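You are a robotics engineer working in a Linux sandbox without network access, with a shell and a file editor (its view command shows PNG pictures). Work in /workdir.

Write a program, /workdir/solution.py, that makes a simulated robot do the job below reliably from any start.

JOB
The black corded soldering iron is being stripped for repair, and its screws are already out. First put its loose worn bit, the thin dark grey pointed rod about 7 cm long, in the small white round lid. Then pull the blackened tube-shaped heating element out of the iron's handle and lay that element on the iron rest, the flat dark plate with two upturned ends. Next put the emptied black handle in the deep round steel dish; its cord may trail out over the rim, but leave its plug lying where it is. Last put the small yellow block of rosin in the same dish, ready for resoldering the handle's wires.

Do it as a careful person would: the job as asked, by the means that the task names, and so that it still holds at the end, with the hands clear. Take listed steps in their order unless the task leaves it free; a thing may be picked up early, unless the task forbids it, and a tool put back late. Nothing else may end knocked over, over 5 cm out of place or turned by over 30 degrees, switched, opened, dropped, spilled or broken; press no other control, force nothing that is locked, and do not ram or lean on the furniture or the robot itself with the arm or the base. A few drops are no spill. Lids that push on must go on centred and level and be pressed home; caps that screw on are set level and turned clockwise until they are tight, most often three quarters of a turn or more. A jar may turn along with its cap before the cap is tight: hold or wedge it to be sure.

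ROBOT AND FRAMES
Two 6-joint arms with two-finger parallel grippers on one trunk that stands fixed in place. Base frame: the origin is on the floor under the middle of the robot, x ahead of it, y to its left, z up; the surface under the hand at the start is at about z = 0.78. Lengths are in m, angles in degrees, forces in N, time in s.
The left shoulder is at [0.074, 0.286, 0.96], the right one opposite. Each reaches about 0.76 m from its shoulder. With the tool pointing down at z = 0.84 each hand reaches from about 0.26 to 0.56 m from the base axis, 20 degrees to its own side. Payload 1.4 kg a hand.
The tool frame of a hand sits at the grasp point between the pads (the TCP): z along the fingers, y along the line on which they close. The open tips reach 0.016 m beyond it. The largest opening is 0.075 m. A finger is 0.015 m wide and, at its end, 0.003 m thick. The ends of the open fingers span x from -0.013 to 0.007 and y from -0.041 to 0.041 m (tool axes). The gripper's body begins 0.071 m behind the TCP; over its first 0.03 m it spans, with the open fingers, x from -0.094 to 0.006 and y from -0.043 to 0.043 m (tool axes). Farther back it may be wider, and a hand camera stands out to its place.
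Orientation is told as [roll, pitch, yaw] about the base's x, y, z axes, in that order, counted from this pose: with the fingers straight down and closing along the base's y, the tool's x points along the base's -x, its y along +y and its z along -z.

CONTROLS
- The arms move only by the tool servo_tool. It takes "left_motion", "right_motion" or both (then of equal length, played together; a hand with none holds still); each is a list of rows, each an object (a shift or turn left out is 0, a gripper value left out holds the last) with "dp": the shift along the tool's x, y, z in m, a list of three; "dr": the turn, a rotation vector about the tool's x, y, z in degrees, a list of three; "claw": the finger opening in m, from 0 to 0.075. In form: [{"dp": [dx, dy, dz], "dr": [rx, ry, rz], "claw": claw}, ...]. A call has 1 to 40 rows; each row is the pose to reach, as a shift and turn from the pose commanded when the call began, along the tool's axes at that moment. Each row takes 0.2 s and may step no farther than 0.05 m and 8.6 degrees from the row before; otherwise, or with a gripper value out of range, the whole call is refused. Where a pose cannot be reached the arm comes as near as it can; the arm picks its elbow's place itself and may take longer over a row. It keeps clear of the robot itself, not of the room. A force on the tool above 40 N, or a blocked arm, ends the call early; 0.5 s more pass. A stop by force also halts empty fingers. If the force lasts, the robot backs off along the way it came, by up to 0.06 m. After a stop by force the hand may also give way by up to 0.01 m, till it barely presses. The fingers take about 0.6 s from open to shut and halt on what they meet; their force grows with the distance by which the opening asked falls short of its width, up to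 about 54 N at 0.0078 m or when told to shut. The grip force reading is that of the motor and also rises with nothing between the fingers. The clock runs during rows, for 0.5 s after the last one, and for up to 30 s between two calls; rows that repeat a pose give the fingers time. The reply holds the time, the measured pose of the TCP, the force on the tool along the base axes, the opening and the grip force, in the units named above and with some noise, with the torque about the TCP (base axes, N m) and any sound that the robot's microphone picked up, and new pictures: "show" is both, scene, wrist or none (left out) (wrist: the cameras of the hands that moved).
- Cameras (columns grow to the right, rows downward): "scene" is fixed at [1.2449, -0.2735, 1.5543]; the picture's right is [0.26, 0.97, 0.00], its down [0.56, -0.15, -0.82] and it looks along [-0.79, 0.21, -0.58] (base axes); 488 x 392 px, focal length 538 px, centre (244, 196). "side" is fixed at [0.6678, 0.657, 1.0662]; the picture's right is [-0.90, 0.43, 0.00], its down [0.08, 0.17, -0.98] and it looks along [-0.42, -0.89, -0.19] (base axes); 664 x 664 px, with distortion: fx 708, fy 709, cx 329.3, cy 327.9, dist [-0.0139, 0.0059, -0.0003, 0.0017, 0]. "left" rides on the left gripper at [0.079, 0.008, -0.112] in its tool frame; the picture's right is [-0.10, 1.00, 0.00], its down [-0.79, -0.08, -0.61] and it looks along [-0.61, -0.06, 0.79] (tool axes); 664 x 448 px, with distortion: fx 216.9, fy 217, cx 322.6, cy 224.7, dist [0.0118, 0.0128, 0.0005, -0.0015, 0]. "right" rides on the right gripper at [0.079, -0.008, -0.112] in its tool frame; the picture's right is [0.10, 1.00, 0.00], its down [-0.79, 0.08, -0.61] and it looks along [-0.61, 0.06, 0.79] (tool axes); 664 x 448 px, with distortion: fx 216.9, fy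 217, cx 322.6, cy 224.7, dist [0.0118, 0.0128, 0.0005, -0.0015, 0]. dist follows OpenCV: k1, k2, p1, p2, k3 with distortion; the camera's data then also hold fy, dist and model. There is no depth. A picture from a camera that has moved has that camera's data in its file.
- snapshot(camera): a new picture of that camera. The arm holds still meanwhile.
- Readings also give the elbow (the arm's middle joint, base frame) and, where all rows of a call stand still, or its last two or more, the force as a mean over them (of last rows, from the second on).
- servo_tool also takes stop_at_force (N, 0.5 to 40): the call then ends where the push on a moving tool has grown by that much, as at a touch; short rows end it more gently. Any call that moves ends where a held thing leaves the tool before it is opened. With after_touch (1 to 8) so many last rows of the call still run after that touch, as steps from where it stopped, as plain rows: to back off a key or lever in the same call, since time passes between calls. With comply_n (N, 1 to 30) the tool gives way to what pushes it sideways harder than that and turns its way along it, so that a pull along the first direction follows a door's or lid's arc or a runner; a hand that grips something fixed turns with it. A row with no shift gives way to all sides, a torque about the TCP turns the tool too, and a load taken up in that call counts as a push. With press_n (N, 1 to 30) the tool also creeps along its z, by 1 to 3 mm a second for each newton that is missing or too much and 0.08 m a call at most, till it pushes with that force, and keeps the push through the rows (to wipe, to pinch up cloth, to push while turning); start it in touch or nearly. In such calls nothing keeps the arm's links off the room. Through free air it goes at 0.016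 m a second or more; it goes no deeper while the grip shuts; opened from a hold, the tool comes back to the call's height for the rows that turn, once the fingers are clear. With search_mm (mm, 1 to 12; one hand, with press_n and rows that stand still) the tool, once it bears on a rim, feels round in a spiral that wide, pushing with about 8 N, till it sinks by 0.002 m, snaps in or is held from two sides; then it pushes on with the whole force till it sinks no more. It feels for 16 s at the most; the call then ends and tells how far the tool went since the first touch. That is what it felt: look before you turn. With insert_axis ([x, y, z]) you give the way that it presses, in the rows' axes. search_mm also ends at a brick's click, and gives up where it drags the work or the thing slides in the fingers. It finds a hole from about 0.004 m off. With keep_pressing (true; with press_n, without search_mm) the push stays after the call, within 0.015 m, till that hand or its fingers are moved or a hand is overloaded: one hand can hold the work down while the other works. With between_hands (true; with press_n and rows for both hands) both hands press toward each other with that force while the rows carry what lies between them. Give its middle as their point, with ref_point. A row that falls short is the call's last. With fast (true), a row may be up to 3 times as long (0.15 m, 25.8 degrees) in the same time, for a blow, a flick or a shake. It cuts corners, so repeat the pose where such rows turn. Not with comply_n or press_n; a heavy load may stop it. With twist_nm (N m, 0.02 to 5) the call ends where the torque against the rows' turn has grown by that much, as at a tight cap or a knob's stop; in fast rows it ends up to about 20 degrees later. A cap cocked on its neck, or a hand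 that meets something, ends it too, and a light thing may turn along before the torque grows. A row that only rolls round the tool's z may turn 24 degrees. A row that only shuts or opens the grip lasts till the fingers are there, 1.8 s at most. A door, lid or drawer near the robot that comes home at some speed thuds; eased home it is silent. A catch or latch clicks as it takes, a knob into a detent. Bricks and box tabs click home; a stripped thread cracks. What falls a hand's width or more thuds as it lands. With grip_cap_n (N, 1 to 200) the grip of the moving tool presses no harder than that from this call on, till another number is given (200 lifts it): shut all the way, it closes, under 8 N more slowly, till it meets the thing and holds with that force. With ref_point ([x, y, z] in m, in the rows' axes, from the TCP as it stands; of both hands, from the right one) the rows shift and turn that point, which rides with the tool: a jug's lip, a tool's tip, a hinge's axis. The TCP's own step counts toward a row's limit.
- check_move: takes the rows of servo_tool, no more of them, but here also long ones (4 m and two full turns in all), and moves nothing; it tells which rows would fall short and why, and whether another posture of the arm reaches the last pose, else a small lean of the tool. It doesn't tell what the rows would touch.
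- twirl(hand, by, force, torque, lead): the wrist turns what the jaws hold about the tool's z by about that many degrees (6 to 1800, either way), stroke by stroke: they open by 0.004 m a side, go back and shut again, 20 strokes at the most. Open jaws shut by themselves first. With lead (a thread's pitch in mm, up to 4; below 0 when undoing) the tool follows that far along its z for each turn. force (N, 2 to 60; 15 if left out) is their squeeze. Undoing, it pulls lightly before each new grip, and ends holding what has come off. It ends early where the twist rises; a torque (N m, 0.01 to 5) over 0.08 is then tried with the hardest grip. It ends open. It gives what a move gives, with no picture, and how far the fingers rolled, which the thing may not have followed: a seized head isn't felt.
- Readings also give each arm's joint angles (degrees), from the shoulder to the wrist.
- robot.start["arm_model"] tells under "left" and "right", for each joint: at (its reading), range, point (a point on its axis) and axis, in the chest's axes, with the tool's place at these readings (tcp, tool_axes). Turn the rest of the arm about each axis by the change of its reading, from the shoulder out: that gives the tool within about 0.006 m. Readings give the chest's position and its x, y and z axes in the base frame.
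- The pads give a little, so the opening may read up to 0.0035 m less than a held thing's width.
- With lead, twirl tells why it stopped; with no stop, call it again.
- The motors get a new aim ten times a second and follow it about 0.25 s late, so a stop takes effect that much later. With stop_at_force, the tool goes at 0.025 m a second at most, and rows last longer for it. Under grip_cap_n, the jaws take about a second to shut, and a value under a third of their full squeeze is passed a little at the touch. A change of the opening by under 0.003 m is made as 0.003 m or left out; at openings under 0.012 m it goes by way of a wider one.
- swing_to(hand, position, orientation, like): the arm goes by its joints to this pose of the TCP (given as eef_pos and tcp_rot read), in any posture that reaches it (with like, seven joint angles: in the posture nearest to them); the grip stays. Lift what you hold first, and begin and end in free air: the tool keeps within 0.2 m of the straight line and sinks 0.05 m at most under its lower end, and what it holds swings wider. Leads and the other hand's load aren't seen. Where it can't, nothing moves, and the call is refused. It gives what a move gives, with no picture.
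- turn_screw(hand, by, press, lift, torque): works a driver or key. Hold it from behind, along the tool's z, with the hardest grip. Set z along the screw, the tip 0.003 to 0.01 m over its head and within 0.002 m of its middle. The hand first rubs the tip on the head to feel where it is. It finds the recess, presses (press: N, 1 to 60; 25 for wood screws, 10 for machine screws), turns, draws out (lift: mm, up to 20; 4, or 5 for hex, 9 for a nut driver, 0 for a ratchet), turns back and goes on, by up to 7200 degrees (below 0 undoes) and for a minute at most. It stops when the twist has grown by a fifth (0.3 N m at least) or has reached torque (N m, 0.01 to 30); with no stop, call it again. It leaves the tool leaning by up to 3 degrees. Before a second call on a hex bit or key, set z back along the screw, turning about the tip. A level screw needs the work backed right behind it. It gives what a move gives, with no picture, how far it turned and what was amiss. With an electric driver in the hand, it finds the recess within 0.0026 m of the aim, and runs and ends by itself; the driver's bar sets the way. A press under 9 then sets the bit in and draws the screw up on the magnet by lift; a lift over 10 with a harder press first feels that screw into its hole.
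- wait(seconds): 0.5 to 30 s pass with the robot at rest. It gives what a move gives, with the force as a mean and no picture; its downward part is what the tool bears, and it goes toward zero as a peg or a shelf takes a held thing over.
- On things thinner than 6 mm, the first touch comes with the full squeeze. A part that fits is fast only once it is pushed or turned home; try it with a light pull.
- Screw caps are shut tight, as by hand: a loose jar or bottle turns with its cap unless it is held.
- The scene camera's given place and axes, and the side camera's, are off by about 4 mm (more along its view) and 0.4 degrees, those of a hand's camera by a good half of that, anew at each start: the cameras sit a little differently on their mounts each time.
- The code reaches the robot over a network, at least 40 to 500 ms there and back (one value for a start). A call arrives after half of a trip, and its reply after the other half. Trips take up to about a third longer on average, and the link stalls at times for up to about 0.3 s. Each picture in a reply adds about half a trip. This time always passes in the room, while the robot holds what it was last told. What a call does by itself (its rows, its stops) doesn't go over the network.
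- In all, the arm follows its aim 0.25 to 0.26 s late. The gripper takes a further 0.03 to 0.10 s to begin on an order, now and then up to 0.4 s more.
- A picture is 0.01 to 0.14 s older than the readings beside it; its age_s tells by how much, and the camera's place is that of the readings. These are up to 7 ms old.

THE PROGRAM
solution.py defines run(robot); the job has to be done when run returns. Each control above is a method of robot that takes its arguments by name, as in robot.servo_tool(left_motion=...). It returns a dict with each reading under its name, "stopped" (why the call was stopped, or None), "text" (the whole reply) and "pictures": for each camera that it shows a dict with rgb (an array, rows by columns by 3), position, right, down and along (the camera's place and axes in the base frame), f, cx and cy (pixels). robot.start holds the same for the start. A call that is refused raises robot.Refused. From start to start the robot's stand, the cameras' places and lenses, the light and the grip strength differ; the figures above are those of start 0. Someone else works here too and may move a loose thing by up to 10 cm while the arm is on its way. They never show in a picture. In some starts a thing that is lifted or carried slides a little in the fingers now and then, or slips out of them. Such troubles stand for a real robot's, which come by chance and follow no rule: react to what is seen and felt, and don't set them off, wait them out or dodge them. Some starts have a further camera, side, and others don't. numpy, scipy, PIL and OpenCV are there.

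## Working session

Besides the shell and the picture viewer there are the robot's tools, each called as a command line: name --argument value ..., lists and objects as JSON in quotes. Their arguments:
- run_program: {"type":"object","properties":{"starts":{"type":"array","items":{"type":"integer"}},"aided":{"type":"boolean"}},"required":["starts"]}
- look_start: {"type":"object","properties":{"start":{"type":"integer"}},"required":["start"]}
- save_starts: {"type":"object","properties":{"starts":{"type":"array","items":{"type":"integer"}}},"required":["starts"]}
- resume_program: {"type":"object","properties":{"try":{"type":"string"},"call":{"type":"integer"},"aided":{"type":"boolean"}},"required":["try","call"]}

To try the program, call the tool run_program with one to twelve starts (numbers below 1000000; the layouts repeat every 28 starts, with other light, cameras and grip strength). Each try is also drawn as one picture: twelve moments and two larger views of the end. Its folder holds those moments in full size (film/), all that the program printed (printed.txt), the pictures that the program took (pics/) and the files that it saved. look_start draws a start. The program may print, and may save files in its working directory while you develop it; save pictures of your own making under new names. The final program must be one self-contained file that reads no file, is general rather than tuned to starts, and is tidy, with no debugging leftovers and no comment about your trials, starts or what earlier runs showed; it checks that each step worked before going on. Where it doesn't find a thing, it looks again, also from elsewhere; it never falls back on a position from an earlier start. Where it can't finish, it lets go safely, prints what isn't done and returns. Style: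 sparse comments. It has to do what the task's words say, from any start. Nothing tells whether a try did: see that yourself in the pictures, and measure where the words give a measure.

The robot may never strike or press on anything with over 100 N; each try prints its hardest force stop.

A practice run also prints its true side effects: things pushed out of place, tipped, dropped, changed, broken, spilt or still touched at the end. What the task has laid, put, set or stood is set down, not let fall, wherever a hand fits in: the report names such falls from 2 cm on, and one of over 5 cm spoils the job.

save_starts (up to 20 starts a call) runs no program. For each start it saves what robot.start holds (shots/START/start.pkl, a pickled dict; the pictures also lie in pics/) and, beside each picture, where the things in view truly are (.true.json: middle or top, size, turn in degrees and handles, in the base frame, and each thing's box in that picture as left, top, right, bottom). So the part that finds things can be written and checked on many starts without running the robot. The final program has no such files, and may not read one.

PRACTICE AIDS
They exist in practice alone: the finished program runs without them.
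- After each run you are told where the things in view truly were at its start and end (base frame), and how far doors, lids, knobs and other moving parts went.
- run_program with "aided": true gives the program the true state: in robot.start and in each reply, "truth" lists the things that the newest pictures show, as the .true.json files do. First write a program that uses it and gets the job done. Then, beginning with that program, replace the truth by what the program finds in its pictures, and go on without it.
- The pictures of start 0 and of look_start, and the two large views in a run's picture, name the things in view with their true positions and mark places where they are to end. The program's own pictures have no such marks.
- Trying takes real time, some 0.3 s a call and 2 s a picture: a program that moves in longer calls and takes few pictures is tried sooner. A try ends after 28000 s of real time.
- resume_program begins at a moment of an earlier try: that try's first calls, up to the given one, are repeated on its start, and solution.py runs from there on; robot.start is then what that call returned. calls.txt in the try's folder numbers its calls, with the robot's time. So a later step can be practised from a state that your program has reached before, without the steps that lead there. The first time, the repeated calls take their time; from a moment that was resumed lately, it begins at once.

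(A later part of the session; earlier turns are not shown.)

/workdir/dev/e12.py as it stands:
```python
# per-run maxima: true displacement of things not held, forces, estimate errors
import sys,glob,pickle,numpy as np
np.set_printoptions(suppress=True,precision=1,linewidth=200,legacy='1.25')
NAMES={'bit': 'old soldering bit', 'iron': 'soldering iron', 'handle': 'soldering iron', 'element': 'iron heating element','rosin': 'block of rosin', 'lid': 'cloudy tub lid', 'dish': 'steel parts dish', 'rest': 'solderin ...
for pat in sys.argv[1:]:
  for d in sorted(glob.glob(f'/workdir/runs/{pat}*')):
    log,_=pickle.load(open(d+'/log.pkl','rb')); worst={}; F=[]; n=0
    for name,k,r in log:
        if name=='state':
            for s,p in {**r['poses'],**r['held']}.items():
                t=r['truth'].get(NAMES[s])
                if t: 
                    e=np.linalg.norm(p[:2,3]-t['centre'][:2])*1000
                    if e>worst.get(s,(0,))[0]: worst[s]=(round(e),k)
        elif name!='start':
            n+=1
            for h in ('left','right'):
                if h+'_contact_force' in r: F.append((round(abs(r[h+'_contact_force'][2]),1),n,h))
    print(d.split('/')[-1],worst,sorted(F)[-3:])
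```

run_program --starts '[24,25,26,27,28,29,30,31,32,33,34,35]' --aided true

```text
start 24: the program ran to its end; ended at 269 s after 192 calls; force stops 0; side effects: none; picture: runs/011_start24/film.png
truly, at the start (base frame, m): old soldering bit middle [0.296, 0.0, 0.783], turned -90.0 degrees; cloudy tub lid middle [0.49, 0.12, 0.785], turned -90.0 degrees; soldering iron middle [0.325, -0.091, 0.796], turned 58.0 degrees; steel parts dish middle [0.53, -0.06, 0.801], turned -90.0 degrees; block of rosin middle [0.25, -0.18, 0.788], turned -90.0 degrees; iron heating element middle [0.411, -0.144, 0.803], turned 58.0 degrees; soldering iron cord middle [0.418, -0.249, 0.773]; soldering iron rest middle [0.38, 0.22, 0.8], turned -90.0 degrees; fan capacitor middle [0.626, 0.121, 0.849], turned -90.0 degrees; new pointed soldering bit middle [0.536, 0.3, 0.783], turned -90.0 degrees; mains transformer middle [0.62, 0.127, 0.81], turned -79.0 degrees; spare heating element middle [0.528, 0.359, 0.793], turned 60.0 degrees
truly, at the end (base frame, m): old soldering bit middle [0.49, 0.12, 0.787], turned -45.0 degrees; cloudy tub lid middle [0.49, 0.12, 0.785], turned -90.0 degrees; soldering iron middle [0.529, -0.066, 0.819], turned 120.0 degrees; steel parts dish middle [0.53, -0.06, 0.801], turned -90.0 degrees; block of rosin middle [0.518, -0.03, 0.802], turned -66.0 degrees; iron heating element middle [0.383, 0.221, 0.796], turned -89.0 degrees; soldering iron rest middle [0.38, 0.22, 0.8], turned -90.0 degrees; soldering iron cord middle [0.459, -0.273, 0.779]; spare heating element middle [0.528, 0.359, 0.793], turned 60.0 degrees; new pointed soldering bit middle [0.536, 0.3, 0.783], turned -90.0 degrees; stick of solder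 middle [0.54, 0.42, 0.782], turned -84.0 degrees; spare fuse carrier middle [0.633, 0.31, 0.787], turned -80.0 degrees; fan capacitor middle [0.626, 0.121, 0.849], turned -90.0 degrees; mains transformer middle [0.62, 0.127, 0.81], turned -79.0 degrees; tin of nuts middle [0.485, 0.65, 0.8], turned -90.0 degrees; amplifier bass knob middle [0.69, 0.319, 0.826], turned to -0.0 degrees (shut -135.0, open 135.0)
truly, parts that move: amplifier treble knob turns from -135 (shut) to 135 (open) degrees: -0 at the start, -0 to -0 on the way, -0 at the end; amplifier bass knob turns from -135 (shut) to 135 (open) degrees: -0 at the start, -0 to -0 on the way, -0 at the end
All four steps are done.
cpu 59 calls 193 pictures 117

start 25: the program ran to its end; ended at 521 s after 278 calls; force stops 0; side effects: none; picture: runs/011_start25/film.png
truly, at the start (base frame, m): old soldering bit middle [0.346, 0.0, 0.783], turned -90.0 degrees; cloudy tub lid middle [0.54, 0.12, 0.785], turned -90.0 degrees; soldering iron middle [0.375, -0.091, 0.796], turned 58.0 degrees; steel parts dish middle [0.58, -0.06, 0.801], turned -90.0 degrees; block of rosin middle [0.3, -0.18, 0.788], turned -90.0 degrees; iron heating element middle [0.461, -0.144, 0.803], turned 58.0 degrees; soldering iron cord middle [0.468, -0.249, 0.773]; soldering iron rest middle [0.43, 0.22, 0.8], turned -90.0 degrees; fan capacitor middle [0.676, 0.121, 0.849], turned -90.0 degrees; new pointed soldering bit middle [0.586, 0.3, 0.783], turned -90.0 degrees
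truly, at the end (base frame, m): old soldering bit middle [0.535, 0.123, 0.787], turned 91.0 degrees; cloudy tub lid middle [0.536, 0.12, 0.785], turned -90.0 degrees; soldering iron middle [0.579, -0.066, 0.819], turned 117.0 degrees; steel parts dish middle [0.58, -0.06, 0.801], turned -90.0 degrees; block of rosin middle [0.568, -0.03, 0.802], turned -66.0 degrees; iron heating element middle [0.413, 0.231, 0.798], turned -82.0 degrees; soldering iron rest middle [0.43, 0.22, 0.8], turned -90.0 degrees; soldering iron cord middle [0.511, -0.273, 0.779]; spare heating element middle [0.578, 0.359, 0.793], turned 60.0 degrees; new pointed soldering bit middle [0.586, 0.3, 0.783], turned -90.0 degrees; stick of solder middle [0.59, 0.42, 0.782], turned -84.0 degrees; spare fuse carrier middle [0.683, 0.31, 0.787], turned -80.0 degrees; fan capacitor middle [0.676, 0.121, 0.849], turned -90.0 degrees; tin of nuts middle [0.535, 0.65, 0.8], turned -90.0 degrees; mains transformer middle [0.67, 0.127, 0.81], turned -79.0 degrees
truly, parts that move: amplifier treble knob turns from -135 (shut) to 135 (open) degrees: -0 at the start, -0 to -0 on the way, -0 at the end; amplifier bass knob turns from -135 (shut) to 135 (open) degrees: -0 at the start, -0 to -0 on the way, -0 at the end; test board main switch turns from -8 (shut) to 8 (open) degrees: -8 at the start, -8 to -8 on the way, -8 at the end
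Setback: the bit is not where it was.
Setback: something is in the way of the left hand.
Setback: something is in the way of the left hand.
Setback: something is in the way of the left hand.
Setback: the fingers did not close on the bit.
All four steps are done.
cpu 80 calls 279 pictures 161

start 26: the program ran to its end; ended at 274 s after 193 calls; force stops 0; side effects: none; picture: runs/011_start26/film.png
truly, at the start (base frame, m): old soldering bit middle [0.346, 0.1, 0.783], turned -90.0 degrees; cloudy tub lid middle [0.54, 0.22, 0.785], turned -90.0 degrees; soldering iron middle [0.375, 0.009, 0.796], turned 58.0 degrees; steel parts dish middle [0.58, 0.04, 0.801], turned -90.0 degrees; block of rosin middle [0.3, -0.08, 0.788], turned -90.0 degrees; iron heating element middle [0.461, -0.044, 0.803], turned 58.0 degrees; soldering iron rest middle [0.43, 0.32, 0.8], turned -90.0 degrees; soldering iron cord middle [0.468, -0.149, 0.773]; fan capacitor middle [0.676, 0.221, 0.849], turned -90.0 degrees; mains transformer middle [0.67, 0.227, 0.81], turned -79.0 degrees; new pointed soldering bit middle [0.586, 0.4, 0.783], turned -90.0 degrees
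truly, at the end (base frame, m): old soldering bit middle [0.54, 0.219, 0.787], turned -90.0 degrees; cloudy tub lid middle [0.54, 0.218, 0.785], turned -90.0 degrees; soldering iron middle [0.58, 0.031, 0.819], turned 113.0 degrees; steel parts dish middle [0.58, 0.04, 0.801], turned -90.0 degrees; block of rosin middle [0.564, 0.07, 0.802], turned -60.0 degrees; iron heating element middle [0.433, 0.322, 0.796], turned -90.0 degrees; soldering iron rest middle [0.43, 0.32, 0.8], turned -90.0 degrees; soldering iron cord middle [0.514, -0.174, 0.778]; new pointed soldering bit middle [0.586, 0.4, 0.783], turned -90.0 degrees; spare heating element middle [0.578, 0.459, 0.793], turned 60.0 degrees; stick of solder middle [0.59, 0.52, 0.782], turned -84.0 degrees; fan capacitor middle [0.676, 0.221, 0.849], turned -90.0 degrees; mains transformer middle [0.67, 0.227, 0.81], turned -79.0 degrees; spare fuse carrier middle [0.683, 0.41, 0.787], turned -80.0 degrees
truly, parts that move: amplifier treble knob turns from -135 (shut) to 135 (open) degrees: -0 at the start, -0 to -0 on the way, -0 at the end; amplifier bass knob turns from -135 (shut) to 135 (open) degrees: -0 at the start, -0 to -0 on the way, -0 at the end
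All four steps are done.
cpu 56 calls 194 pictures 117

start 27: the program ran to its end; ended at 299 s after 196 calls; force stops 0; side effects: none; picture: runs/011_start27/film.png
truly, at the start (base frame, m): old soldering bit middle [0.346, 0.05, 0.783], turned -90.0 degrees; cloudy tub lid middle [0.54, 0.17, 0.785], turned -90.0 degrees; soldering iron middle [0.375, -0.041, 0.796], turned 58.0 degrees; steel parts dish middle [0.58, -0.01, 0.801], turned -90.0 degrees; block of rosin middle [0.3, -0.13, 0.788], turned -90.0 degrees; iron heating element middle [0.461, -0.094, 0.803], turned 58.0 degrees; soldering iron cord middle [0.468, -0.199, 0.773]; soldering iron rest middle [0.43, 0.27, 0.8], turned -90.0 degrees
truly, at the end (base frame, m): old soldering bit middle [0.54, 0.17, 0.787], turned -90.0 degrees; cloudy tub lid middle [0.54, 0.17, 0.785], turned -90.0 degrees; soldering iron middle [0.58, -0.019, 0.819], turned 111.0 degrees; steel parts dish middle [0.58, -0.01, 0.801], turned -90.0 degrees; block of rosin middle [0.568, 0.021, 0.802], turned -66.0 degrees; iron heating element middle [0.434, 0.272, 0.796], turned -89.0 degrees; soldering iron rest middle [0.43, 0.27, 0.8], turned -90.0 degrees; soldering iron cord middle [0.513, -0.223, 0.779]; spare heating element middle [0.578, 0.409, 0.793], turned 60.0 degrees; new pointed soldering bit middle [0.586, 0.35, 0.783], turned -90.0 degrees; stick of solder middle [0.59, 0.47, 0.782], turned -84.0 degrees; fan capacitor middle [0.676, 0.171, 0.849], turned -90.0 degrees; spare fuse carrier middle [0.683, 0.36, 0.787], turned -80.0 degrees; mains transformer middle [0.67, 0.177, 0.81], turned -79.0 degrees
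truly, parts that move: amplifier treble knob turns from -135 (shut) to 135 (open) degrees: -0 at the start, -0 to -0 on the way, -0 at the end; amplifier bass knob turns from -135 (shut) to 135 (open) degrees: -0 at the start, -0 to -0 on the way, -0 at the end
All four steps are done.
cpu 57 calls 197 pictures 117

start 28: the program ran to its end; ended at 345 s after 201 calls; force stops 0; side effects: none; picture: runs/011_start28/film.png
truly, at the start (base frame, m): old soldering bit middle [0.296, 0.0, 0.783], turned -90.0 degrees; cloudy tub lid middle [0.49, 0.12, 0.785], turned -90.0 degrees; soldering iron middle [0.325, -0.091, 0.796], turned 58.0 degrees; steel parts dish middle [0.53, -0.06, 0.801], turned -90.0 degrees; block of rosin middle [0.25, -0.18, 0.788], turned -90.0 degrees; iron heating element middle [0.411, -0.144, 0.803], turned 58.0 degrees; soldering iron cord middle [0.418, -0.249, 0.773]; soldering iron rest middle [0.38, 0.22, 0.8], turned -90.0 degrees; fan capacitor middle [0.626, 0.121, 0.849], turned -90.0 degrees; mains transformer middle [0.62, 0.127, 0.81], turned -79.0 degrees; new pointed soldering bit middle [0.536, 0.3, 0.783], turned -90.0 degrees
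truly, at the end (base frame, m): old soldering bit middle [0.49, 0.119, 0.787], turned -45.0 degrees; cloudy tub lid middle [0.49, 0.119, 0.785], turned -90.0 degrees; soldering iron middle [0.53, -0.067, 0.819], turned 118.0 degrees; steel parts dish middle [0.53, -0.06, 0.801], turned -90.0 degrees; block of rosin middle [0.516, -0.033, 0.802], turned -60.0 degrees; iron heating element middle [0.386, 0.22, 0.796], turned -86.0 degrees; soldering iron rest middle [0.38, 0.22, 0.8], turned -90.0 degrees; soldering iron cord middle [0.46, -0.273, 0.779]; spare heating element middle [0.528, 0.359, 0.793], turned 60.0 degrees; new pointed soldering bit middle [0.536, 0.3, 0.783], turned -90.0 degrees; stick of solder middle [0.54, 0.42, 0.782], turned -84.0 degrees; spare fuse carrier middle [0.633, 0.31, 0.787], turned -80.0 degrees; fan capacitor middle [0.626, 0.121, 0.849], turned -90.0 degrees; mains transformer middle [0.62, 0.127, 0.81], turned -79.0 degrees; amplifier bass knob middle [0.69, 0.319, 0.826], turned to -0.0 degrees (shut -135.0, open 135.0); tin of nuts middle [0.485, 0.65, 0.8], turned -90.0 degrees
truly, parts that move: amplifier treble knob turns from -135 (shut) to 135 (open) degrees: -0 at the start, -0 to -0 on the way, -0 at the end; amplifier bass knob turns from -135 (shut) to 135 (open) degrees: -0 at the start, -0 to -0 on the way, -0 at the end
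All four steps are done.
cpu 57 calls 202 pictures 117

start 29: the program ran to its end; ended at 283 s after 183 calls; force stops 0; side effects: none; picture: runs/011_start29/film.png
truly, at the start (base frame, m): old soldering bit middle [0.346, 0.0, 0.783], turned -90.0 degrees; cloudy tub lid middle [0.54, 0.12, 0.785], turned -90.0 degrees; soldering iron middle [0.375, -0.091, 0.796], turned 58.0 degrees; steel parts dish middle [0.58, -0.06, 0.801], turned -90.0 degrees; block of rosin middle [0.3, -0.18, 0.788], turned -90.0 degrees; iron heating element middle [0.461, -0.144, 0.803], turned 58.0 degrees; soldering iron cord middle [0.468, -0.249, 0.773]; soldering iron rest middle [0.43, 0.22, 0.8], turned -90.0 degrees; fan capacitor middle [0.676, 0.121, 0.849], turned -90.0 degrees
truly, at the end (base frame, m): old soldering bit middle [0.54, 0.121, 0.787], turned -90.0 degrees; cloudy tub lid middle [0.54, 0.12, 0.785], turned -90.0 degrees; soldering iron middle [0.579, -0.068, 0.819], turned 109.0 degrees; steel parts dish middle [0.58, -0.06, 0.801], turned -90.0 degrees; block of rosin middle [0.566, -0.028, 0.802], turned -67.0 degrees; iron heating element middle [0.431, 0.22, 0.796], turned -89.0 degrees; soldering iron rest middle [0.43, 0.22, 0.8], turned -90.0 degrees; soldering iron cord middle [0.514, -0.271, 0.779]; spare heating element middle [0.578, 0.359, 0.793], turned 60.0 degrees; new pointed soldering bit middle [0.586, 0.3, 0.783], turned -90.0 degrees; stick of solder middle [0.59, 0.42, 0.782], turned -84.0 degrees; spare fuse carrier middle [0.683, 0.31, 0.787], turned -80.0 degrees; tin of nuts middle [0.535, 0.65, 0.8], turned -90.0 degrees
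truly, parts that move: amplifier treble knob turns from -135 (shut) to 135 (open) degrees: -0 at the start, -0 to -0 on the way, -0 at the end; amplifier bass knob turns from -135 (shut) to 135 (open) degrees: -0 at the start, -0 to -0 on the way, -0 at the end; amplifier volume knob turns from -135 (shut) to 135 (open) degrees: -0 at the start, -0 to -0 on the way, -0 at the end; test bulb switch turns from -11 (shut) to 11 (open) degrees: -11 at the start, -11 to -11 on the way, -11 at the end
All four steps are done.
cpu 58 calls 184 pictures 117

start 30: the program ran to its end; ended at 278 s after 198 calls; force stops 0; side effects: none; picture: runs/011_start30/film.png
truly, at the start (base frame, m): old soldering bit middle [0.346, 0.1, 0.783], turned -90.0 degrees; cloudy tub lid middle [0.54, 0.22, 0.785], turned -90.0 degrees; soldering iron middle [0.375, 0.009, 0.796], turned 58.0 degrees; steel parts dish middle [0.58, 0.04, 0.801], turned -90.0 degrees; block of rosin middle [0.3, -0.08, 0.788], turned -90.0 degrees; iron heating element middle [0.461, -0.044, 0.803], turned 58.0 degrees; soldering iron rest middle [0.43, 0.32, 0.8], turned -90.0 degrees; soldering iron cord middle [0.468, -0.149, 0.773]; fan capacitor middle [0.676, 0.221, 0.849], turned -90.0 degrees; new pointed soldering bit middle [0.586, 0.4, 0.783], turned -90.0 degrees; mains transformer middle [0.67, 0.227, 0.81], turned -79.0 degrees
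truly, at the end (base frame, m): old soldering bit middle [0.541, 0.219, 0.787], turned -90.0 degrees; cloudy tub lid middle [0.54, 0.22, 0.785], turned -90.0 degrees; soldering iron middle [0.58, 0.032, 0.819], turned 117.0 degrees; steel parts dish middle [0.58, 0.04, 0.801], turned -90.0 degrees; block of rosin middle [0.563, 0.07, 0.802], turned -60.0 degrees; iron heating element middle [0.432, 0.322, 0.796], turned -89.0 degrees; soldering iron rest middle [0.43, 0.32, 0.8], turned -90.0 degrees; soldering iron cord middle [0.515, -0.175, 0.778]; new pointed soldering bit middle [0.586, 0.4, 0.783], turned -90.0 degrees; spare heating element middle [0.578, 0.459, 0.793], turned 60.0 degrees; stick of solder middle [0.59, 0.52, 0.782], turned -84.0 degrees; fan capacitor middle [0.676, 0.221, 0.849], turned -90.0 degrees; mains transformer middle [0.67, 0.227, 0.81], turned -79.0 degrees; spare fuse carrier middle [0.683, 0.41, 0.787], turned -80.0 degrees
truly, parts that move: amplifier treble knob turns from -135 (shut) to 135 (open) degrees: -0 at the start, -0 to -0 on the way, -0 at the end; amplifier bass knob turns from -135 (shut) to 135 (open) degrees: -0 at the start, -0 to -0 on the way, -0 at the end; test board main switch turns from -8 (shut) to 8 (open) degrees: -8 at the start, -8 to -8 on the way, -8 at the end
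All four steps are done.
cpu 67 calls 199 pictures 117

start 31: the program ran to its end; ended at 258 s after 181 calls; force stops 0; side effects: none; picture: runs/011_start31/film.png
truly, at the start (base frame, m): old soldering bit middle [0.346, 0.05, 0.783], turned -90.0 degrees; cloudy tub lid middle [0.54, 0.17, 0.785], turned -90.0 degrees; soldering iron middle [0.375, -0.041, 0.796], turned 58.0 degrees; steel parts dish middle [0.58, -0.01, 0.801], turned -90.0 degrees; block of rosin middle [0.3, -0.13, 0.788], turned -90.0 degrees; iron heating element middle [0.461, -0.094, 0.803], turned 58.0 degrees; soldering iron cord middle [0.468, -0.199, 0.773]; soldering iron rest middle [0.43, 0.27, 0.8], turned -90.0 degrees
truly, at the end (base frame, m): old soldering bit middle [0.54, 0.17, 0.787], turned -90.0 degrees; cloudy tub lid middle [0.54, 0.17, 0.785], turned -90.0 degrees; soldering iron middle [0.58, -0.018, 0.819], turned 109.0 degrees; steel parts dish middle [0.58, -0.01, 0.801], turned -90.0 degrees; block of rosin middle [0.562, 0.023, 0.802], turned -60.0 degrees; iron heating element middle [0.431, 0.272, 0.796], turned -89.0 degrees; soldering iron rest middle [0.43, 0.27, 0.8], turned -90.0 degrees; soldering iron cord middle [0.513, -0.221, 0.779]; spare heating element middle [0.578, 0.409, 0.793], turned 60.0 degrees; new pointed soldering bit middle [0.586, 0.35, 0.783], turned -90.0 degrees; stick of solder middle [0.59, 0.47, 0.782], turned -84.0 degrees; fan capacitor middle [0.676, 0.171, 0.849], turned -90.0 degrees; spare fuse carrier middle [0.683, 0.36, 0.787], turned -80.0 degrees; mains transformer middle [0.67, 0.177, 0.81], turned -79.0 degrees
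truly, parts that move: amplifier treble knob turns from -135 (shut) to 135 (open) degrees: -0 at the start, -0 to -0 on the way, -0 at the end; amplifier bass knob turns from -135 (shut) to 135 (open) degrees: -0 at the start, -0 to -0 on the way, -0 at the end; amplifier volume knob turns from -135 (shut) to 135 (open) degrees: -0 at the start, -0 to -0 on the way, -0 at the end; test bulb switch turns from -11 (shut) to 11 (open) degrees: -11 at the start, -11 to -11 on the way, -11 at the end; test board main switch turns from -8 (shut) to 8 (open) degrees: -8 at the start, -8 to -8 on the way, -8 at the end
All four steps are done.
cpu 57 calls 182 pictures 117

start 32: the program ran to its end; ended at 300 s after 186 calls; force stops 0; side effects: none; picture: runs/011_start32/film.png
truly, at the start (base frame, m): old soldering bit middle [0.296, 0.0, 0.783], turned -90.0 degrees; cloudy tub lid middle [0.49, 0.12, 0.785], turned -90.0 degrees; soldering iron middle [0.325, -0.091, 0.796], turned 58.0 degrees; steel parts dish middle [0.53, -0.06, 0.801], turned -90.0 degrees; block of rosin middle [0.25, -0.18, 0.788], turned -90.0 degrees; iron heating element middle [0.411, -0.144, 0.803], turned 58.0 degrees; soldering iron cord middle [0.418, -0.249, 0.773]; soldering iron rest middle [0.38, 0.22, 0.8], turned -90.0 degrees; fan capacitor middle [0.626, 0.121, 0.849], turned -90.0 degrees; mains transformer middle [0.62, 0.127, 0.81], turned -79.0 degrees; new pointed soldering bit middle [0.536, 0.3, 0.783], turned -90.0 degrees
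truly, at the end (base frame, m): old soldering bit middle [0.489, 0.118, 0.787], turned -30.0 degrees; cloudy tub lid middle [0.489, 0.12, 0.785], turned -90.0 degrees; soldering iron middle [0.53, -0.066, 0.819], turned 118.0 degrees; steel parts dish middle [0.53, -0.06, 0.801], turned -90.0 degrees; block of rosin middle [0.513, -0.027, 0.802], turned -60.0 degrees; iron heating element middle [0.381, 0.22, 0.796], turned -89.0 degrees; soldering iron rest middle [0.38, 0.22, 0.8], turned -90.0 degrees; soldering iron cord middle [0.46, -0.272, 0.779]; spare heating element middle [0.528, 0.359, 0.793], turned 60.0 degrees; new pointed soldering bit middle [0.536, 0.3, 0.783], turned -90.0 degrees; stick of solder middle [0.54, 0.42, 0.782], turned -84.0 degrees; spare fuse carrier middle [0.633, 0.31, 0.787], turned -80.0 degrees; fan capacitor middle [0.626, 0.121, 0.849], turned -90.0 degrees; mains transformer middle [0.62, 0.127, 0.81], turned -79.0 degrees; tin of nuts middle [0.485, 0.65, 0.8], turned -90.0 degrees; amplifier bass knob middle [0.69, 0.319, 0.826], turned to -0.0 degrees (shut -135.0, open 135.0)
truly, parts that move: amplifier treble knob turns from -135 (shut) to 135 (open) degrees: -0 at the start, -0 to -0 on the way, -0 at the end; amplifier bass knob turns from -135 (shut) to 135 (open) degrees: -0 at the start, -0 to -0 on the way, -0 at the end
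All four steps are done.
cpu 57 calls 187 pictures 117

start 33: the program ran to its end; ended at 272 s after 186 calls; force stops 0; side effects: none; picture: runs/011_start33/film.png
truly, at the start (base frame, m): old soldering bit middle [0.346, 0.0, 0.783], turned -90.0 degrees; cloudy tub lid middle [0.54, 0.12, 0.785], turned -90.0 degrees; soldering iron middle [0.375, -0.091, 0.796], turned 58.0 degrees; steel parts dish middle [0.58, -0.06, 0.801], turned -90.0 degrees; block of rosin middle [0.3, -0.18, 0.788], turned -90.0 degrees; iron heating element middle [0.461, -0.144, 0.803], turned 58.0 degrees; soldering iron cord middle [0.468, -0.249, 0.773]; soldering iron rest middle [0.43, 0.22, 0.8], turned -90.0 degrees; fan capacitor middle [0.676, 0.121, 0.849], turned -90.0 degrees
truly, at the end (base frame, m): old soldering bit middle [0.54, 0.121, 0.787], turned -105.0 degrees; cloudy tub lid middle [0.54, 0.12, 0.785], turned -90.0 degrees; soldering iron middle [0.58, -0.069, 0.819], turned 109.0 degrees; steel parts dish middle [0.58, -0.06, 0.801], turned -90.0 degrees; block of rosin middle [0.562, -0.032, 0.802], turned -54.0 degrees; iron heating element middle [0.434, 0.221, 0.796], turned -89.0 degrees; soldering iron rest middle [0.43, 0.22, 0.8], turned -90.0 degrees; soldering iron cord middle [0.513, -0.271, 0.779]; spare heating element middle [0.578, 0.359, 0.793], turned 60.0 degrees; new pointed soldering bit middle [0.586, 0.3, 0.783], turned -90.0 degrees; stick of solder middle [0.59, 0.42, 0.782], turned -84.0 degrees; spare fuse carrier middle [0.683, 0.31, 0.787], turned -80.0 degrees
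truly, parts that move: amplifier treble knob turns from -135 (shut) to 135 (open) degrees: -0 at the start, -0 to -0 on the way, -0 at the end; amplifier bass knob turns from -135 (shut) to 135 (open) degrees: -0 at the start, -0 to -0 on the way, -0 at the end; test board main switch turns from -8 (shut) to 8 (open) degrees: -8 at the start, -8 to -8 on the way, -8 at the end
All four steps are done.
cpu 58 calls 187 pictures 117

start 34: the program ran to its end; ended at 322 s after 182 calls; force stops 0; side effects: none; picture: runs/011_start34/film.png
truly, at the start (base frame, m): old soldering bit middle [0.346, 0.1, 0.783], turned -90.0 degrees; cloudy tub lid middle [0.54, 0.22, 0.785], turned -90.0 degrees; soldering iron middle [0.375, 0.009, 0.796], turned 58.0 degrees; steel parts dish middle [0.58, 0.04, 0.801], turned -90.0 degrees; block of rosin middle [0.3, -0.08, 0.788], turned -90.0 degrees; iron heating element middle [0.461, -0.044, 0.803], turned 58.0 degrees; soldering iron rest middle [0.43, 0.32, 0.8], turned -90.0 degrees; soldering iron cord middle [0.468, -0.149, 0.773]; fan capacitor middle [0.676, 0.221, 0.849], turned -90.0 degrees; new pointed soldering bit middle [0.586, 0.4, 0.783], turned -90.0 degrees; mains transformer middle [0.67, 0.227, 0.81], turned -79.0 degrees
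truly, at the end (base frame, m): old soldering bit middle [0.539, 0.22, 0.787], turned -90.0 degrees; cloudy tub lid middle [0.54, 0.22, 0.785], turned -90.0 degrees; soldering iron middle [0.578, 0.035, 0.819], turned 116.0 degrees; steel parts dish middle [0.58, 0.04, 0.801], turned -90.0 degrees; block of rosin middle [0.557, 0.071, 0.802], turned -55.0 degrees; iron heating element middle [0.434, 0.32, 0.796], turned -90.0 degrees; soldering iron rest middle [0.43, 0.32, 0.8], turned -90.0 degrees; soldering iron cord middle [0.515, -0.173, 0.779]; new pointed soldering bit middle [0.586, 0.4, 0.783], turned -90.0 degrees; spare heating element middle [0.578, 0.459, 0.793], turned 60.0 degrees; stick of solder middle [0.59, 0.52, 0.782], turned -84.0 degrees; fan capacitor middle [0.676, 0.221, 0.849], turned -90.0 degrees; mains transformer middle [0.67, 0.227, 0.81], turned -79.0 degrees; spare fuse carrier middle [0.683, 0.41, 0.787], turned -80.0 degrees
truly, parts that move: amplifier treble knob turns from -135 (shut) to 135 (open) degrees: -0 at the start, -0 to -0 on the way, -0 at the end; amplifier bass knob turns from -135 (shut) to 135 (open) degrees: -0 at the start, -0 to -0 on the way, -0 at the end; amplifier volume knob turns from -135 (shut) to 135 (open) degrees: -0 at the start, -0 to -0 on the way, -0 at the end
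All four steps are done.
cpu 57 calls 183 pictures 117

start 35: the program ran to its end; ended at 342 s after 196 calls; force stops 0; side effects: none; picture: runs/011_start35/film.png
truly, at the start (base frame, m): old soldering bit middle [0.346, 0.05, 0.783], turned -90.0 degrees; cloudy tub lid middle [0.54, 0.17, 0.785], turned -90.0 degrees; soldering iron middle [0.375, -0.041, 0.796], turned 58.0 degrees; steel parts dish middle [0.58, -0.01, 0.801], turned -90.0 degrees; block of rosin middle [0.3, -0.13, 0.788], turned -90.0 degrees; iron heating element middle [0.461, -0.094, 0.803], turned 58.0 degrees; soldering iron cord middle [0.468, -0.199, 0.773]; soldering iron rest middle [0.43, 0.27, 0.8], turned -90.0 degrees
truly, at the end (base frame, m): old soldering bit middle [0.54, 0.17, 0.787], turned -90.0 degrees; cloudy tub lid middle [0.539, 0.17, 0.785], turned -90.0 degrees; soldering iron middle [0.581, -0.02, 0.819], turned 112.0 degrees; steel parts dish middle [0.58, -0.01, 0.801], turned -90.0 degrees; block of rosin middle [0.572, 0.02, 0.802], turned -71.0 degrees; iron heating element middle [0.433, 0.274, 0.796], turned -89.0 degrees; soldering iron rest middle [0.43, 0.27, 0.8], turned -90.0 degrees; soldering iron cord middle [0.514, -0.223, 0.779]; spare heating element middle [0.578, 0.409, 0.793], turned 60.0 degrees; new pointed soldering bit middle [0.586, 0.35, 0.783], turned -90.0 degrees; stick of solder middle [0.59, 0.47, 0.782], turned -84.0 degrees; fan capacitor middle [0.676, 0.171, 0.849], turned -90.0 degrees; spare fuse carrier middle [0.683, 0.36, 0.787], turned -80.0 degrees; mains transformer middle [0.67, 0.177, 0.81], turned -79.0 degrees
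truly, parts that move: amplifier treble knob turns from -135 (shut) to 135 (open) degrees: -0 at the start, -0 to -0 on the way, -0 at the end; amplifier bass knob turns from -135 (shut) to 135 (open) degrees: -0 at the start, -0 to -0 on the way, -0 at the end
All four steps are done.
cpu 57 calls 197 pictures 117
```

```bash
cd /workdir && python3 dev/e12.py 011; sed -n 7,112p runs/011_start25/debug.txt | cut -c1-200
```

```text
011_start24 {'dish': (1, 164), 'lid': (1, 150), 'rest': (2, 102), 'iron': (1, 87), 'rosin': (2, 6), 'bit': (2, 24), 'element': (1, 192), 'handle': (1, 192)} [(4.4, 181, 'left'), (4.6, 57, 'right'), (6.0, 182, 'left')]
011_start25 {'dish': (2, 276), 'lid': (2, 6), 'rest': (2, 276), 'iron': (4, 125), 'rosin': (4, 149), 'bit': (436, 19), 'element': (3, 272), 'handle': (3, 207)} [(4.0, 199, 'left'), (4.3, 273, 'left'), (4.6, 266, 'left')]
011_start26 {'dish': (2, 148), 'lid': (2, 56), 'rest': (2, 22), 'iron': (2, 64), 'rosin': (3, 69), 'bit': (4, 30), 'element': (1, 193), 'handle': (5, 103)} [(7.2, 20, 'left'), (8.0, 24, 'left'), (8.9, 23, 'left')]
011_start27 {'dish': (2, 167), 'lid': (2, 16), 'rest': (2, 22), 'iron': (2, 22), 'rosin': (4, 172), 'bit': (2, 44), 'element': (2, 106), 'handle': (4, 145)} [(6.1, 122, 'left'), (6.8, 24, 'left'), (7.0, 123, 'left')]
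011_start28 {'dish': (3, 140), 'lid': (3, 117), 'rest': (1, 159), 'iron': (3, 76), 'rosin': (4, 182), 'bit': (2, 6), 'element': (1, 201), 'handle': (3, 201)} [(3.8, 118, 'left'), (4.1, 109, 'left'), (4.4, 93, 'left')]
011_start29 {'dish': (3, 179), 'lid': (3, 6), 'rest': (2, 132), 'iron': (4, 69), 'rosin': (4, 64), 'bit': (3, 83), 'element': (3, 102), 'handle': (4, 111)} [(4.7, 16, 'left'), (4.9, 22, 'left'), (6.9, 23, 'left')]
011_start30 {'dish': (4, 34), 'lid': (4, 194), 'rest': (4, 6), 'iron': (4, 66), 'rosin': (4, 22), 'bit': (4, 30), 'element': (6, 110), 'handle': (4, 106)} [(6.4, 17, 'left'), (6.5, 23, 'left'), (7.3, 24, 'left')]
011_start31 {'dish': (2, 126), 'lid': (2, 116), 'rest': (1, 6), 'iron': (2, 65), 'rosin': (2, 171), 'bit': (2, 32), 'element': (2, 95), 'handle': (6, 138)} [(3.9, 17, 'left'), (4.4, 101, 'left'), (4.7, 39, 'left')]
011_start32 {'dish': (3, 156), 'lid': (2, 37), 'rest': (2, 132), 'iron': (4, 69), 'rosin': (4, 64), 'bit': (4, 141), 'element': (3, 182), 'handle': (4, 182)} [(3.8, 90, 'right'), (4.6, 39, 'left'), (5.6, 40, 'left')]
011_start33 {'dish': (3, 156), 'lid': (3, 161), 'rest': (3, 127), 'iron': (5, 65), 'rosin': (6, 161), 'bit': (4, 24), 'element': (4, 117), 'handle': (5, 182)} [(4.4, 62, 'right'), (5.7, 110, 'left'), (6.3, 111, 'left')]
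011_start34 {'dish': (4, 178), 'lid': (4, 145), 'rest': (4, 6), 'iron': (3, 70), 'rosin': (4, 56), 'bit': (4, 29), 'element': (6, 178), 'handle': (4, 117)} [(4.7, 105, 'left'), (5.1, 106, 'left'), (5.2, 86, 'right')]
011_start35 {'dish': (3, 50), 'lid': (3, 11), 'rest': (4, 21), 'iron': (3, 63), 'rosin': (3, 68), 'bit': (4, 32), 'element': (4, 126), 'handle': (4, 179)} [(4.9, 119, 'left'), (5.0, 118, 'left'), (5.0, 120, 'left')]
map scene right left side left right left right left right [('left', array([-0. , -0.3,  1.3,  1.4, -1.1, -3.5])), ('right', array([ 0.2, -0.4,  0.2, -1.4,  0. ,  1.4]))]
       search dish True [0.72, 0.14, 0.17, 0.18, 0.29, 0.18, 0.23, 0.3]
       search lid True [0.78, 0.14, 0.21, 0.24, 0.24, 0.23, 0.23, 0.24]
       search rest True [0.71, 0.28, 0.24, 0.22, 0.25, 0.32, 0.2, 0.19]
       search iron True [0.7, 0.23, 0.23, 0.16, 0.18, 0.13, 0.17, 0.12, 0.3]
       search rosin True [0.21, 0.14, 0.22, 0.14, 0.14, 0.15, 0.03, 0.08, 0.03, 0.04]
       search bit True [0.13, 0.14, 0.22, 0.22, 0.15, 0.16, 0.14, 0.13, 0.22, 0.22]
       dish [580.1 -61.4 822. ] h=0 s=0 err=[ 0.1 -1.4] [0.72, 0.14, 0.17, 0.18, 0.29, 0.18, 0.23] 
       lid [539.8 118.3 790. ] h=0 s=0 err=[-0.2 -1.7] [0.78, 0.14, 0.21, 0.24, 0.24, 0.23, 0.23] 
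       rest [429.8 218.  782. ] h=0 s=0 err=[-0.2 -2. ] [0.71, 0.28, 0.24, 0.22, 0.25, 0.32, 0.2] 
       iron [375.2 -92.9 796. ] h=-31 s=4 err=[ 0.2 -1.9  0. ] [0.7, 0.23, 0.23, 0.16, 0.18, 0.13, 0.17] 
       rosin [ 301.6 -181.8  788. ] h=-0 s=0 err=[ 1.6 -1.8  0. ] [0.74, 0.21, 0.14, 0.22, 0.14, 0.14, 0.15] 
       bit [205.7 413.1 783.5] h=89 s=0 err=[-140.3  413.1    0.5] [0.69, 0.4, 0.39, 0.44, 0.44, 0.41, 0.42] 
== pick bit
GRASP bit 21.49 left [-5.3  0.  12.8] [ 1.7 -0.  -9.8] 0.007
   [7] t=30.9 right rows=6 pos=[ 288.4 -318.3  981. ] rot=[0.0, 1.4, 1.2] F=[4.2, 0.3, 2.2] w=75.0  miss=[-1.5  0.2  0.3]
   [8] t=38.0 left rows=35 pos=[207.5 425.3 869.3] rot=[-1.7, -12.5, 93.2] F=[-0.1, -0.6, 0.5] w=28.6  miss=[ 2.8  2.5 24.5]
     look[9] left shift=[0.8 0.2 1.1] 0.0deg keys=11
       bit [205.7 413.1 783.5] h=89 s=0 err=[-140.3  413.1    0.5] [0.22, 0.44, 0.25, 0.24, 0.17, 0.15, 0.1] UNSURE
Setback: the bit is not where it was.
== recover
   [12] t=44.2 left rows=4 pos=[206.  423.5 885.5] rot=[-0.9, -11.9, 93.1] F=[0.1, 1.3, -1.2] w=28.6  miss=[-1.3 -1.8 16.3]
   [12] t=44.2 right rows=4 pos=[ 287.9 -318.9  981.1] rot=[0.0, 1.5, 1.2] F=[2.2, 0.6, 0.2] w=75.0  miss=[-0.1 -0.5  0.2]
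     look[13] left shift=[-0.4 -0.4 -0.1] 0.1deg keys=11
     look[13] right shift=[0.5 0.  0.4] 0.2deg keys=12
       bit [205.7 413.1 783.5] h=89 s=0 err=[-140.3  413.1    0.5] [0.18, 0.18, 0.4, 0.44, 0.25, 0.15, 0.13] UNSURE
   [16] t=56.4 left rows=29 pos=[362.4 305.3 973.5] rot=[1.1, -1.9, 3.7] F=[-4.0, 0.1, -1.6] w=75.0  miss=[ 2.3  1.4 22.9]
     look[17] left shift=[-1.   1.6 -0.4] 0.5deg keys=12
       bit [205.7 413.1 783.5] h=89 s=0 err=[-140.3  413.1    0.5] [] UNSURE
       search bit True [0.15, 0.14, 0.18, 0.18, 0.14, 0.14, 0.14, 0.16, 0.18, 0.18]
== pick bit
GRASP bit 0.14 left [-7.   0.  12.8] [ 3.1 -0.  -9.5] 0.007
   [20] t=66.4 left rows=22 pos=[343.8  -9.4 868.7] rot=[-2.6, -20.2, 4.9] F=[2.4, -1.4, 1.5] w=29.3  miss=[ 4.2  1.2 23.2]
     look[21] left shift=[ 2.3  0.5 -1.1] 0.7deg keys=12
       bit [346.9  -1.7 783.5] h=0 s=0 err=[ 0.9 -1.7  0.5] [0.69, 0.49, 0.4, 0.46, 0.63, 0.12, 0.27] 
   [24] t=72.0 left rows=5 pos=[339.1 -11.  888.7] rot=[-3.1, -20.4, 5.0] F=[1.0, -2.0, -0.3] w=29.3  miss=[ 2.   0.  20.1]
   [25] t=75.3 left rows=12 pos=[336.8  -9.9 832.7] rot=[-3.0, -20.2, 4.9] F=[-0.9, 0.2, 1.7] w=29.3  miss=[-0.3  2.  19.1]
Setback: something is in the way of the left hand.
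== recover
   [26] t=76.8 left rows=3 pos=[332.8  -4.  839.9] rot=[-1.7, -19.4, 4.5] F=[-0.3, -0.4, -3.1] w=29.3  miss=[-4.   5.9  7.2]
   [26] t=76.8 right rows=3 pos=[ 287.1 -319.1  981.1] rot=[0.1, 1.5, 1.2] F=[1.9, -0.6, 0.8] w=75.0  miss=[ 0.  0. -0.]
   [27] t=78.1 left rows=2 pos=[330.6   1.4 850.7] rot=[-0.7, -18.7, 3.9] F=[-0.3, -1.7, -2.2] w=29.3 
   [28] t=79.7 left rows=3 pos=[328.    5.1 862.5] rot=[0.2, -18.1, 3.7] F=[1.2, -0.7, -2.0] w=40.2 
   [29] t=82.8 left rows=11 pos=[328.9   9.3 943.4] rot=[0.6, -17.8, 3.6] F=[-0.7, -0.1, -2.7] w=40.2  miss=[ 1.   3.2 20.7]
     look[30] left shift=[-1.9 -0.8 -0.2] 0.3deg keys=12
     look[30] right shift=[ 0.4 -0.1 -0.1] 0.1deg keys=12
== pick bit
GRASP bit 0.14 left [-7.   0.  12.8] [ 3.1 -0.  -9.5] 0.007
   [33] t=90.0 left rows=8 pos=[339.5  -8.5 867.9] rot=[-2.7, -20.2, 4.5] F=[0.2, -0.2, 2.4] w=29.3  miss=[ 0.5  2.1 20.9]
     look[34] left shift=[2.  1.1 0.2] 0.3deg keys=12
   [37] t=96.4 left rows=9 pos=[335.5  -9.3 830.2] rot=[-2.7, -19.9, 4.5] F=[0.9, 0.7, 3.0] w=29.3  miss=[-1.3  3.  16.7]
Setback: something is in the way of the left hand.
== recover
   [38] t=97.9 left rows=3 pos=[330.9  -3.2 833.9] rot=[-0.9, -18.7, 4.0] F=[-1.2, 1.5, -1.4] w=29.3  miss=[-4.6  6.1  3.7]
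   [38] t=97.9 right rows=3 pos=[ 286.9 -319.2  981.2] rot=[0.1, 1.5, 1.2] F=[1.0, 0.1, -0.5] w=75.0  miss=[-0. -0.  0.]
   [39] t=99.2 left rows=2 pos=[328.2   1.1 843.2] rot=[0.3, -17.8, 3.7] F=[0.1, -0.7, -2.1] w=29.3 
   [40] t=100.7 left rows=3 pos=[325.4   5.2 851.7] rot=[1.5, -16.8, 3.4] F=[0.4, 0.4, -2.8] w=40.2 
   [41] t=103.8 left rows=11 pos=[324.9   8.4 930.5] rot=[1.8, -16.6, 3.3] F=[-1.0, -0.7, -1.4] w=40.2  miss=[-0.4  2.1 18.5]
     look[42] left shift=[-2.2 -1.5 -0.3] 0.3deg keys=12
     look[42] right shift=[-0.  -0.1 -0.1] 0.0deg keys=12
== pick bit
GRASP bit 0.14 left [-7.   0.  12.8] [ 3.1 -0.  -9.5] 0.007
   [45] t=110.9 left rows=7 pos=[338.8  -9.2 861.8] rot=[-2.5, -20.0, 4.7] F=[-2.6, 3.1, 0.8] w=29.3  miss=[-0.3  1.  14.7]
     look[46] left shift=[1.4 0.4 0.4] 0.2deg keys=12
   [49] t=117.1 left rows=8 pos=[334.2  -6.4 824. ] rot=[-2.4, -19.7, 4.7] F=[-2.0, 3.3, 1.9] w=29.3  miss=[-3.5  4.8 10.5]
Setback: something is in the way of the left hand.
== recover
   [50] t=118.4 left rows=2 pos=[328.3   1.1 824.4] rot=[-0.7, -18.1, 4.2] F=[3.3, -3.2, -1.7] w=29.3  miss=[-5.9  7.5  0.4]
   [50] t=118.4 right rows=2 pos=[ 286.7 -319.2  981.3] rot=[0.1, 1.5, 1.2] F=[0.4, 0.6, -0.4] w=75.0  miss=[ 0. -0. -0.]
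   [51] t=119.7 left rows=2 pos=[325.1   6.5 830.8] rot=[0.5, -17.4, 3.9] F=[3.3, -5.4, -1.4] w=29.3 
   [52] t=121.2 left rows=3 pos=[321.5  11.2 837.5] rot=[1.8, -16.5, 3.6] F=[-1.0, -0.1, -2.1] w=40.2 
   [53] t=124.2 left rows=10 pos=[321.1  14.7 915.9] rot=[2.1, -16.2, 3.4] F=[-0.4, -1.2, -1.0] w=40.2  miss=[-0.4  2.4 18.1]
     look[54] left shift=[-1.  -0.5 -0.2] 0.1deg keys=12
     look[54] right shift=[-0.1 -0.1 -0. ] 0.0deg keys=12
== pick bit
GRASP bit 0.14 left [-7.  -0.  12.8] [ 3.1 -0.  -9.5] 0.007
   [57] t=130.6 left rows=5 pos=[338.1  -7.7 859.3] rot=[-2.6, -19.8, 4.7] F=[-0.1, 0.7, 2.0] w=29.3  miss=[-0.6  2.4 12.3]
     look[58] left shift=[1.7 1.2 0.3] 0.3deg keys=12
   [61] t=136.7 left rows=7 pos=[334.3  -6.8 822.2] rot=[-2.0, -19.4, 4.4] F=[-0.2, 0.2, 2.7] w=29.3  miss=[-2.8  5.1  8.7]
     look[62] left shift=[ 0.3 -0.3 -0.1] 0.1deg keys=12
   [65] t=141.9 left rows=3 pos=[331.5  -3.8 821.4] rot=[-1.2, -19.0, 4.0] F=[-0.5, 1.1, 0.0] w=29.3  miss=[-5.3  7.7 -1. ]
   [66] t=143.9 left rows=5 pos=[333.9  -6.  809.4] rot=[-1.9, -19.6, 4.3] F=[-0.2, 0.1, 1.6] w=29.3  miss=[-2.9  5.8  7.9]
   [67] t=145.2 left rows=2 pos=[336.5 -10.6 802.3] rot=[-3.2, -20.2, 4.7] F=[-0.4, 1.1, 2.3] w=29.3  miss=[-0.3  1.2  0.8]
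   [68] t=146.5 left rows=2 pos=[336.4 -10.9 802.3] rot=[-3.0, -20.1, 4.6] F=[-2.4, 3.8, 1.7] w=29.1  miss=[-0.4  0.9  0.8]
     look[69] left shift=[ 0.1  0.1 -0.3] 0.1deg keys=12
   [72] t=151.5 left rows=2 pos=[334.2  -5.1 806.8] rot=[-1.9, -19.4, 4.4] F=[0.5, -1.2, -2.8] w=29.3 
   [73] t=153.0 left rows=3 pos=[332.3  -1.9 816. ] rot=[-1.4, -19.0, 4.2] F=[-1.0, -0.3, -1.5] w=0.0 
Setback: the fingers did not close on the bit.
== recover
   [74] t=154.1 left rows=1 pos=[326.7   4.1 816.1] rot=[0.3, -17.9, 3.6] F=[-2.8, 3.1, -1.9] w=0.0  miss=[-5.6  6.   0.1]
   [74] t=154.1 right rows=1 pos=[ 286.7 -319.2  981.5] rot=[0.1, 1.5, 1.2] F=[0.4, -1.0, 0.7] w=75.0  miss=[-0. -0. -0.]
   [75] t=155.4 left rows=2 pos=[323.    9.1 821.5] rot=[1.3, -17.1, 3.3] F=[-1.2, 0.8, -0.8] w=0.0 
   [76] t=156.9 left rows=3 pos=[317.9  16.  825.6] rot=[2.8, -15.9, 2.8] F=[-0.3, -2.0, -2.3] w=10.9 
   [77] t=159.8 left rows=10 pos=[316.1  20.3 903.6] rot=[3.2, -15.6, 2.7] F=[-0.1, -0.3, -2.8] w=10.9  miss=[-1.9  3.3 17.7]
     look[78] left shift=[-2.  -1.3  0. ] 0.4deg keys=12
     look[78] right shift=[-0.1 -0.1 -0.3] 0.1deg keys=12
       bit [347.2   3.3 783.5] h=-2 s=0 err=[ 1.2 -1.7  0.5] [0.71, 0.71] 
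== pick bit
GRASP bit 0.14 left [-7.   0.  12.8] [ 3.1  0.  -9.5] 0.007
   [81] t=165.8 left rows=4 pos=[339.9   2.8 857.4] rot=[-1.8, -19.3, 2.3] F=[0.6, 0.9, 1.6] w=29.0  miss=[ 0.7  7.1 10.3]
     look[82] left shift=[0.5 0.2 0.4] 0.1deg keys=12
   [85] t=171.0 left rows=3 pos=[334.5   1.9 857.2] rot=[-1.3, -18.9, 2.3] F=[0.2, 1.2, -1.3] w=29.0  miss=[-4.2  6.3 -0.5]
   [86] t=173.5 left rows=8 pos=[334.1   0.9 817.9] rot=[-1.7, -19.4, 2.3] F=[1.9, -1.6, 1.5] w=29.0  miss=[-4.5  5.9  4.5]
     look[87] left shift=[ 1.3  0.9 -0.2] 0.2deg keys=12
   [90] t=178.7 left rows=3 pos=[332.9   0.4 820. ] rot=[-1.4, -19.2, 2.2] F=[1.2, -2.0, -2.0] w=29.0  miss=[-4.2  6.3  1.9]
   [91] t=180.7 left rows=5 pos=[330.6   0.6 807.2] rot=[-1.7, -19.1, 2.0] F=[-2.6, 4.5, 1.4] w=29.0  miss=[-6.5  6.8  5.6]
```

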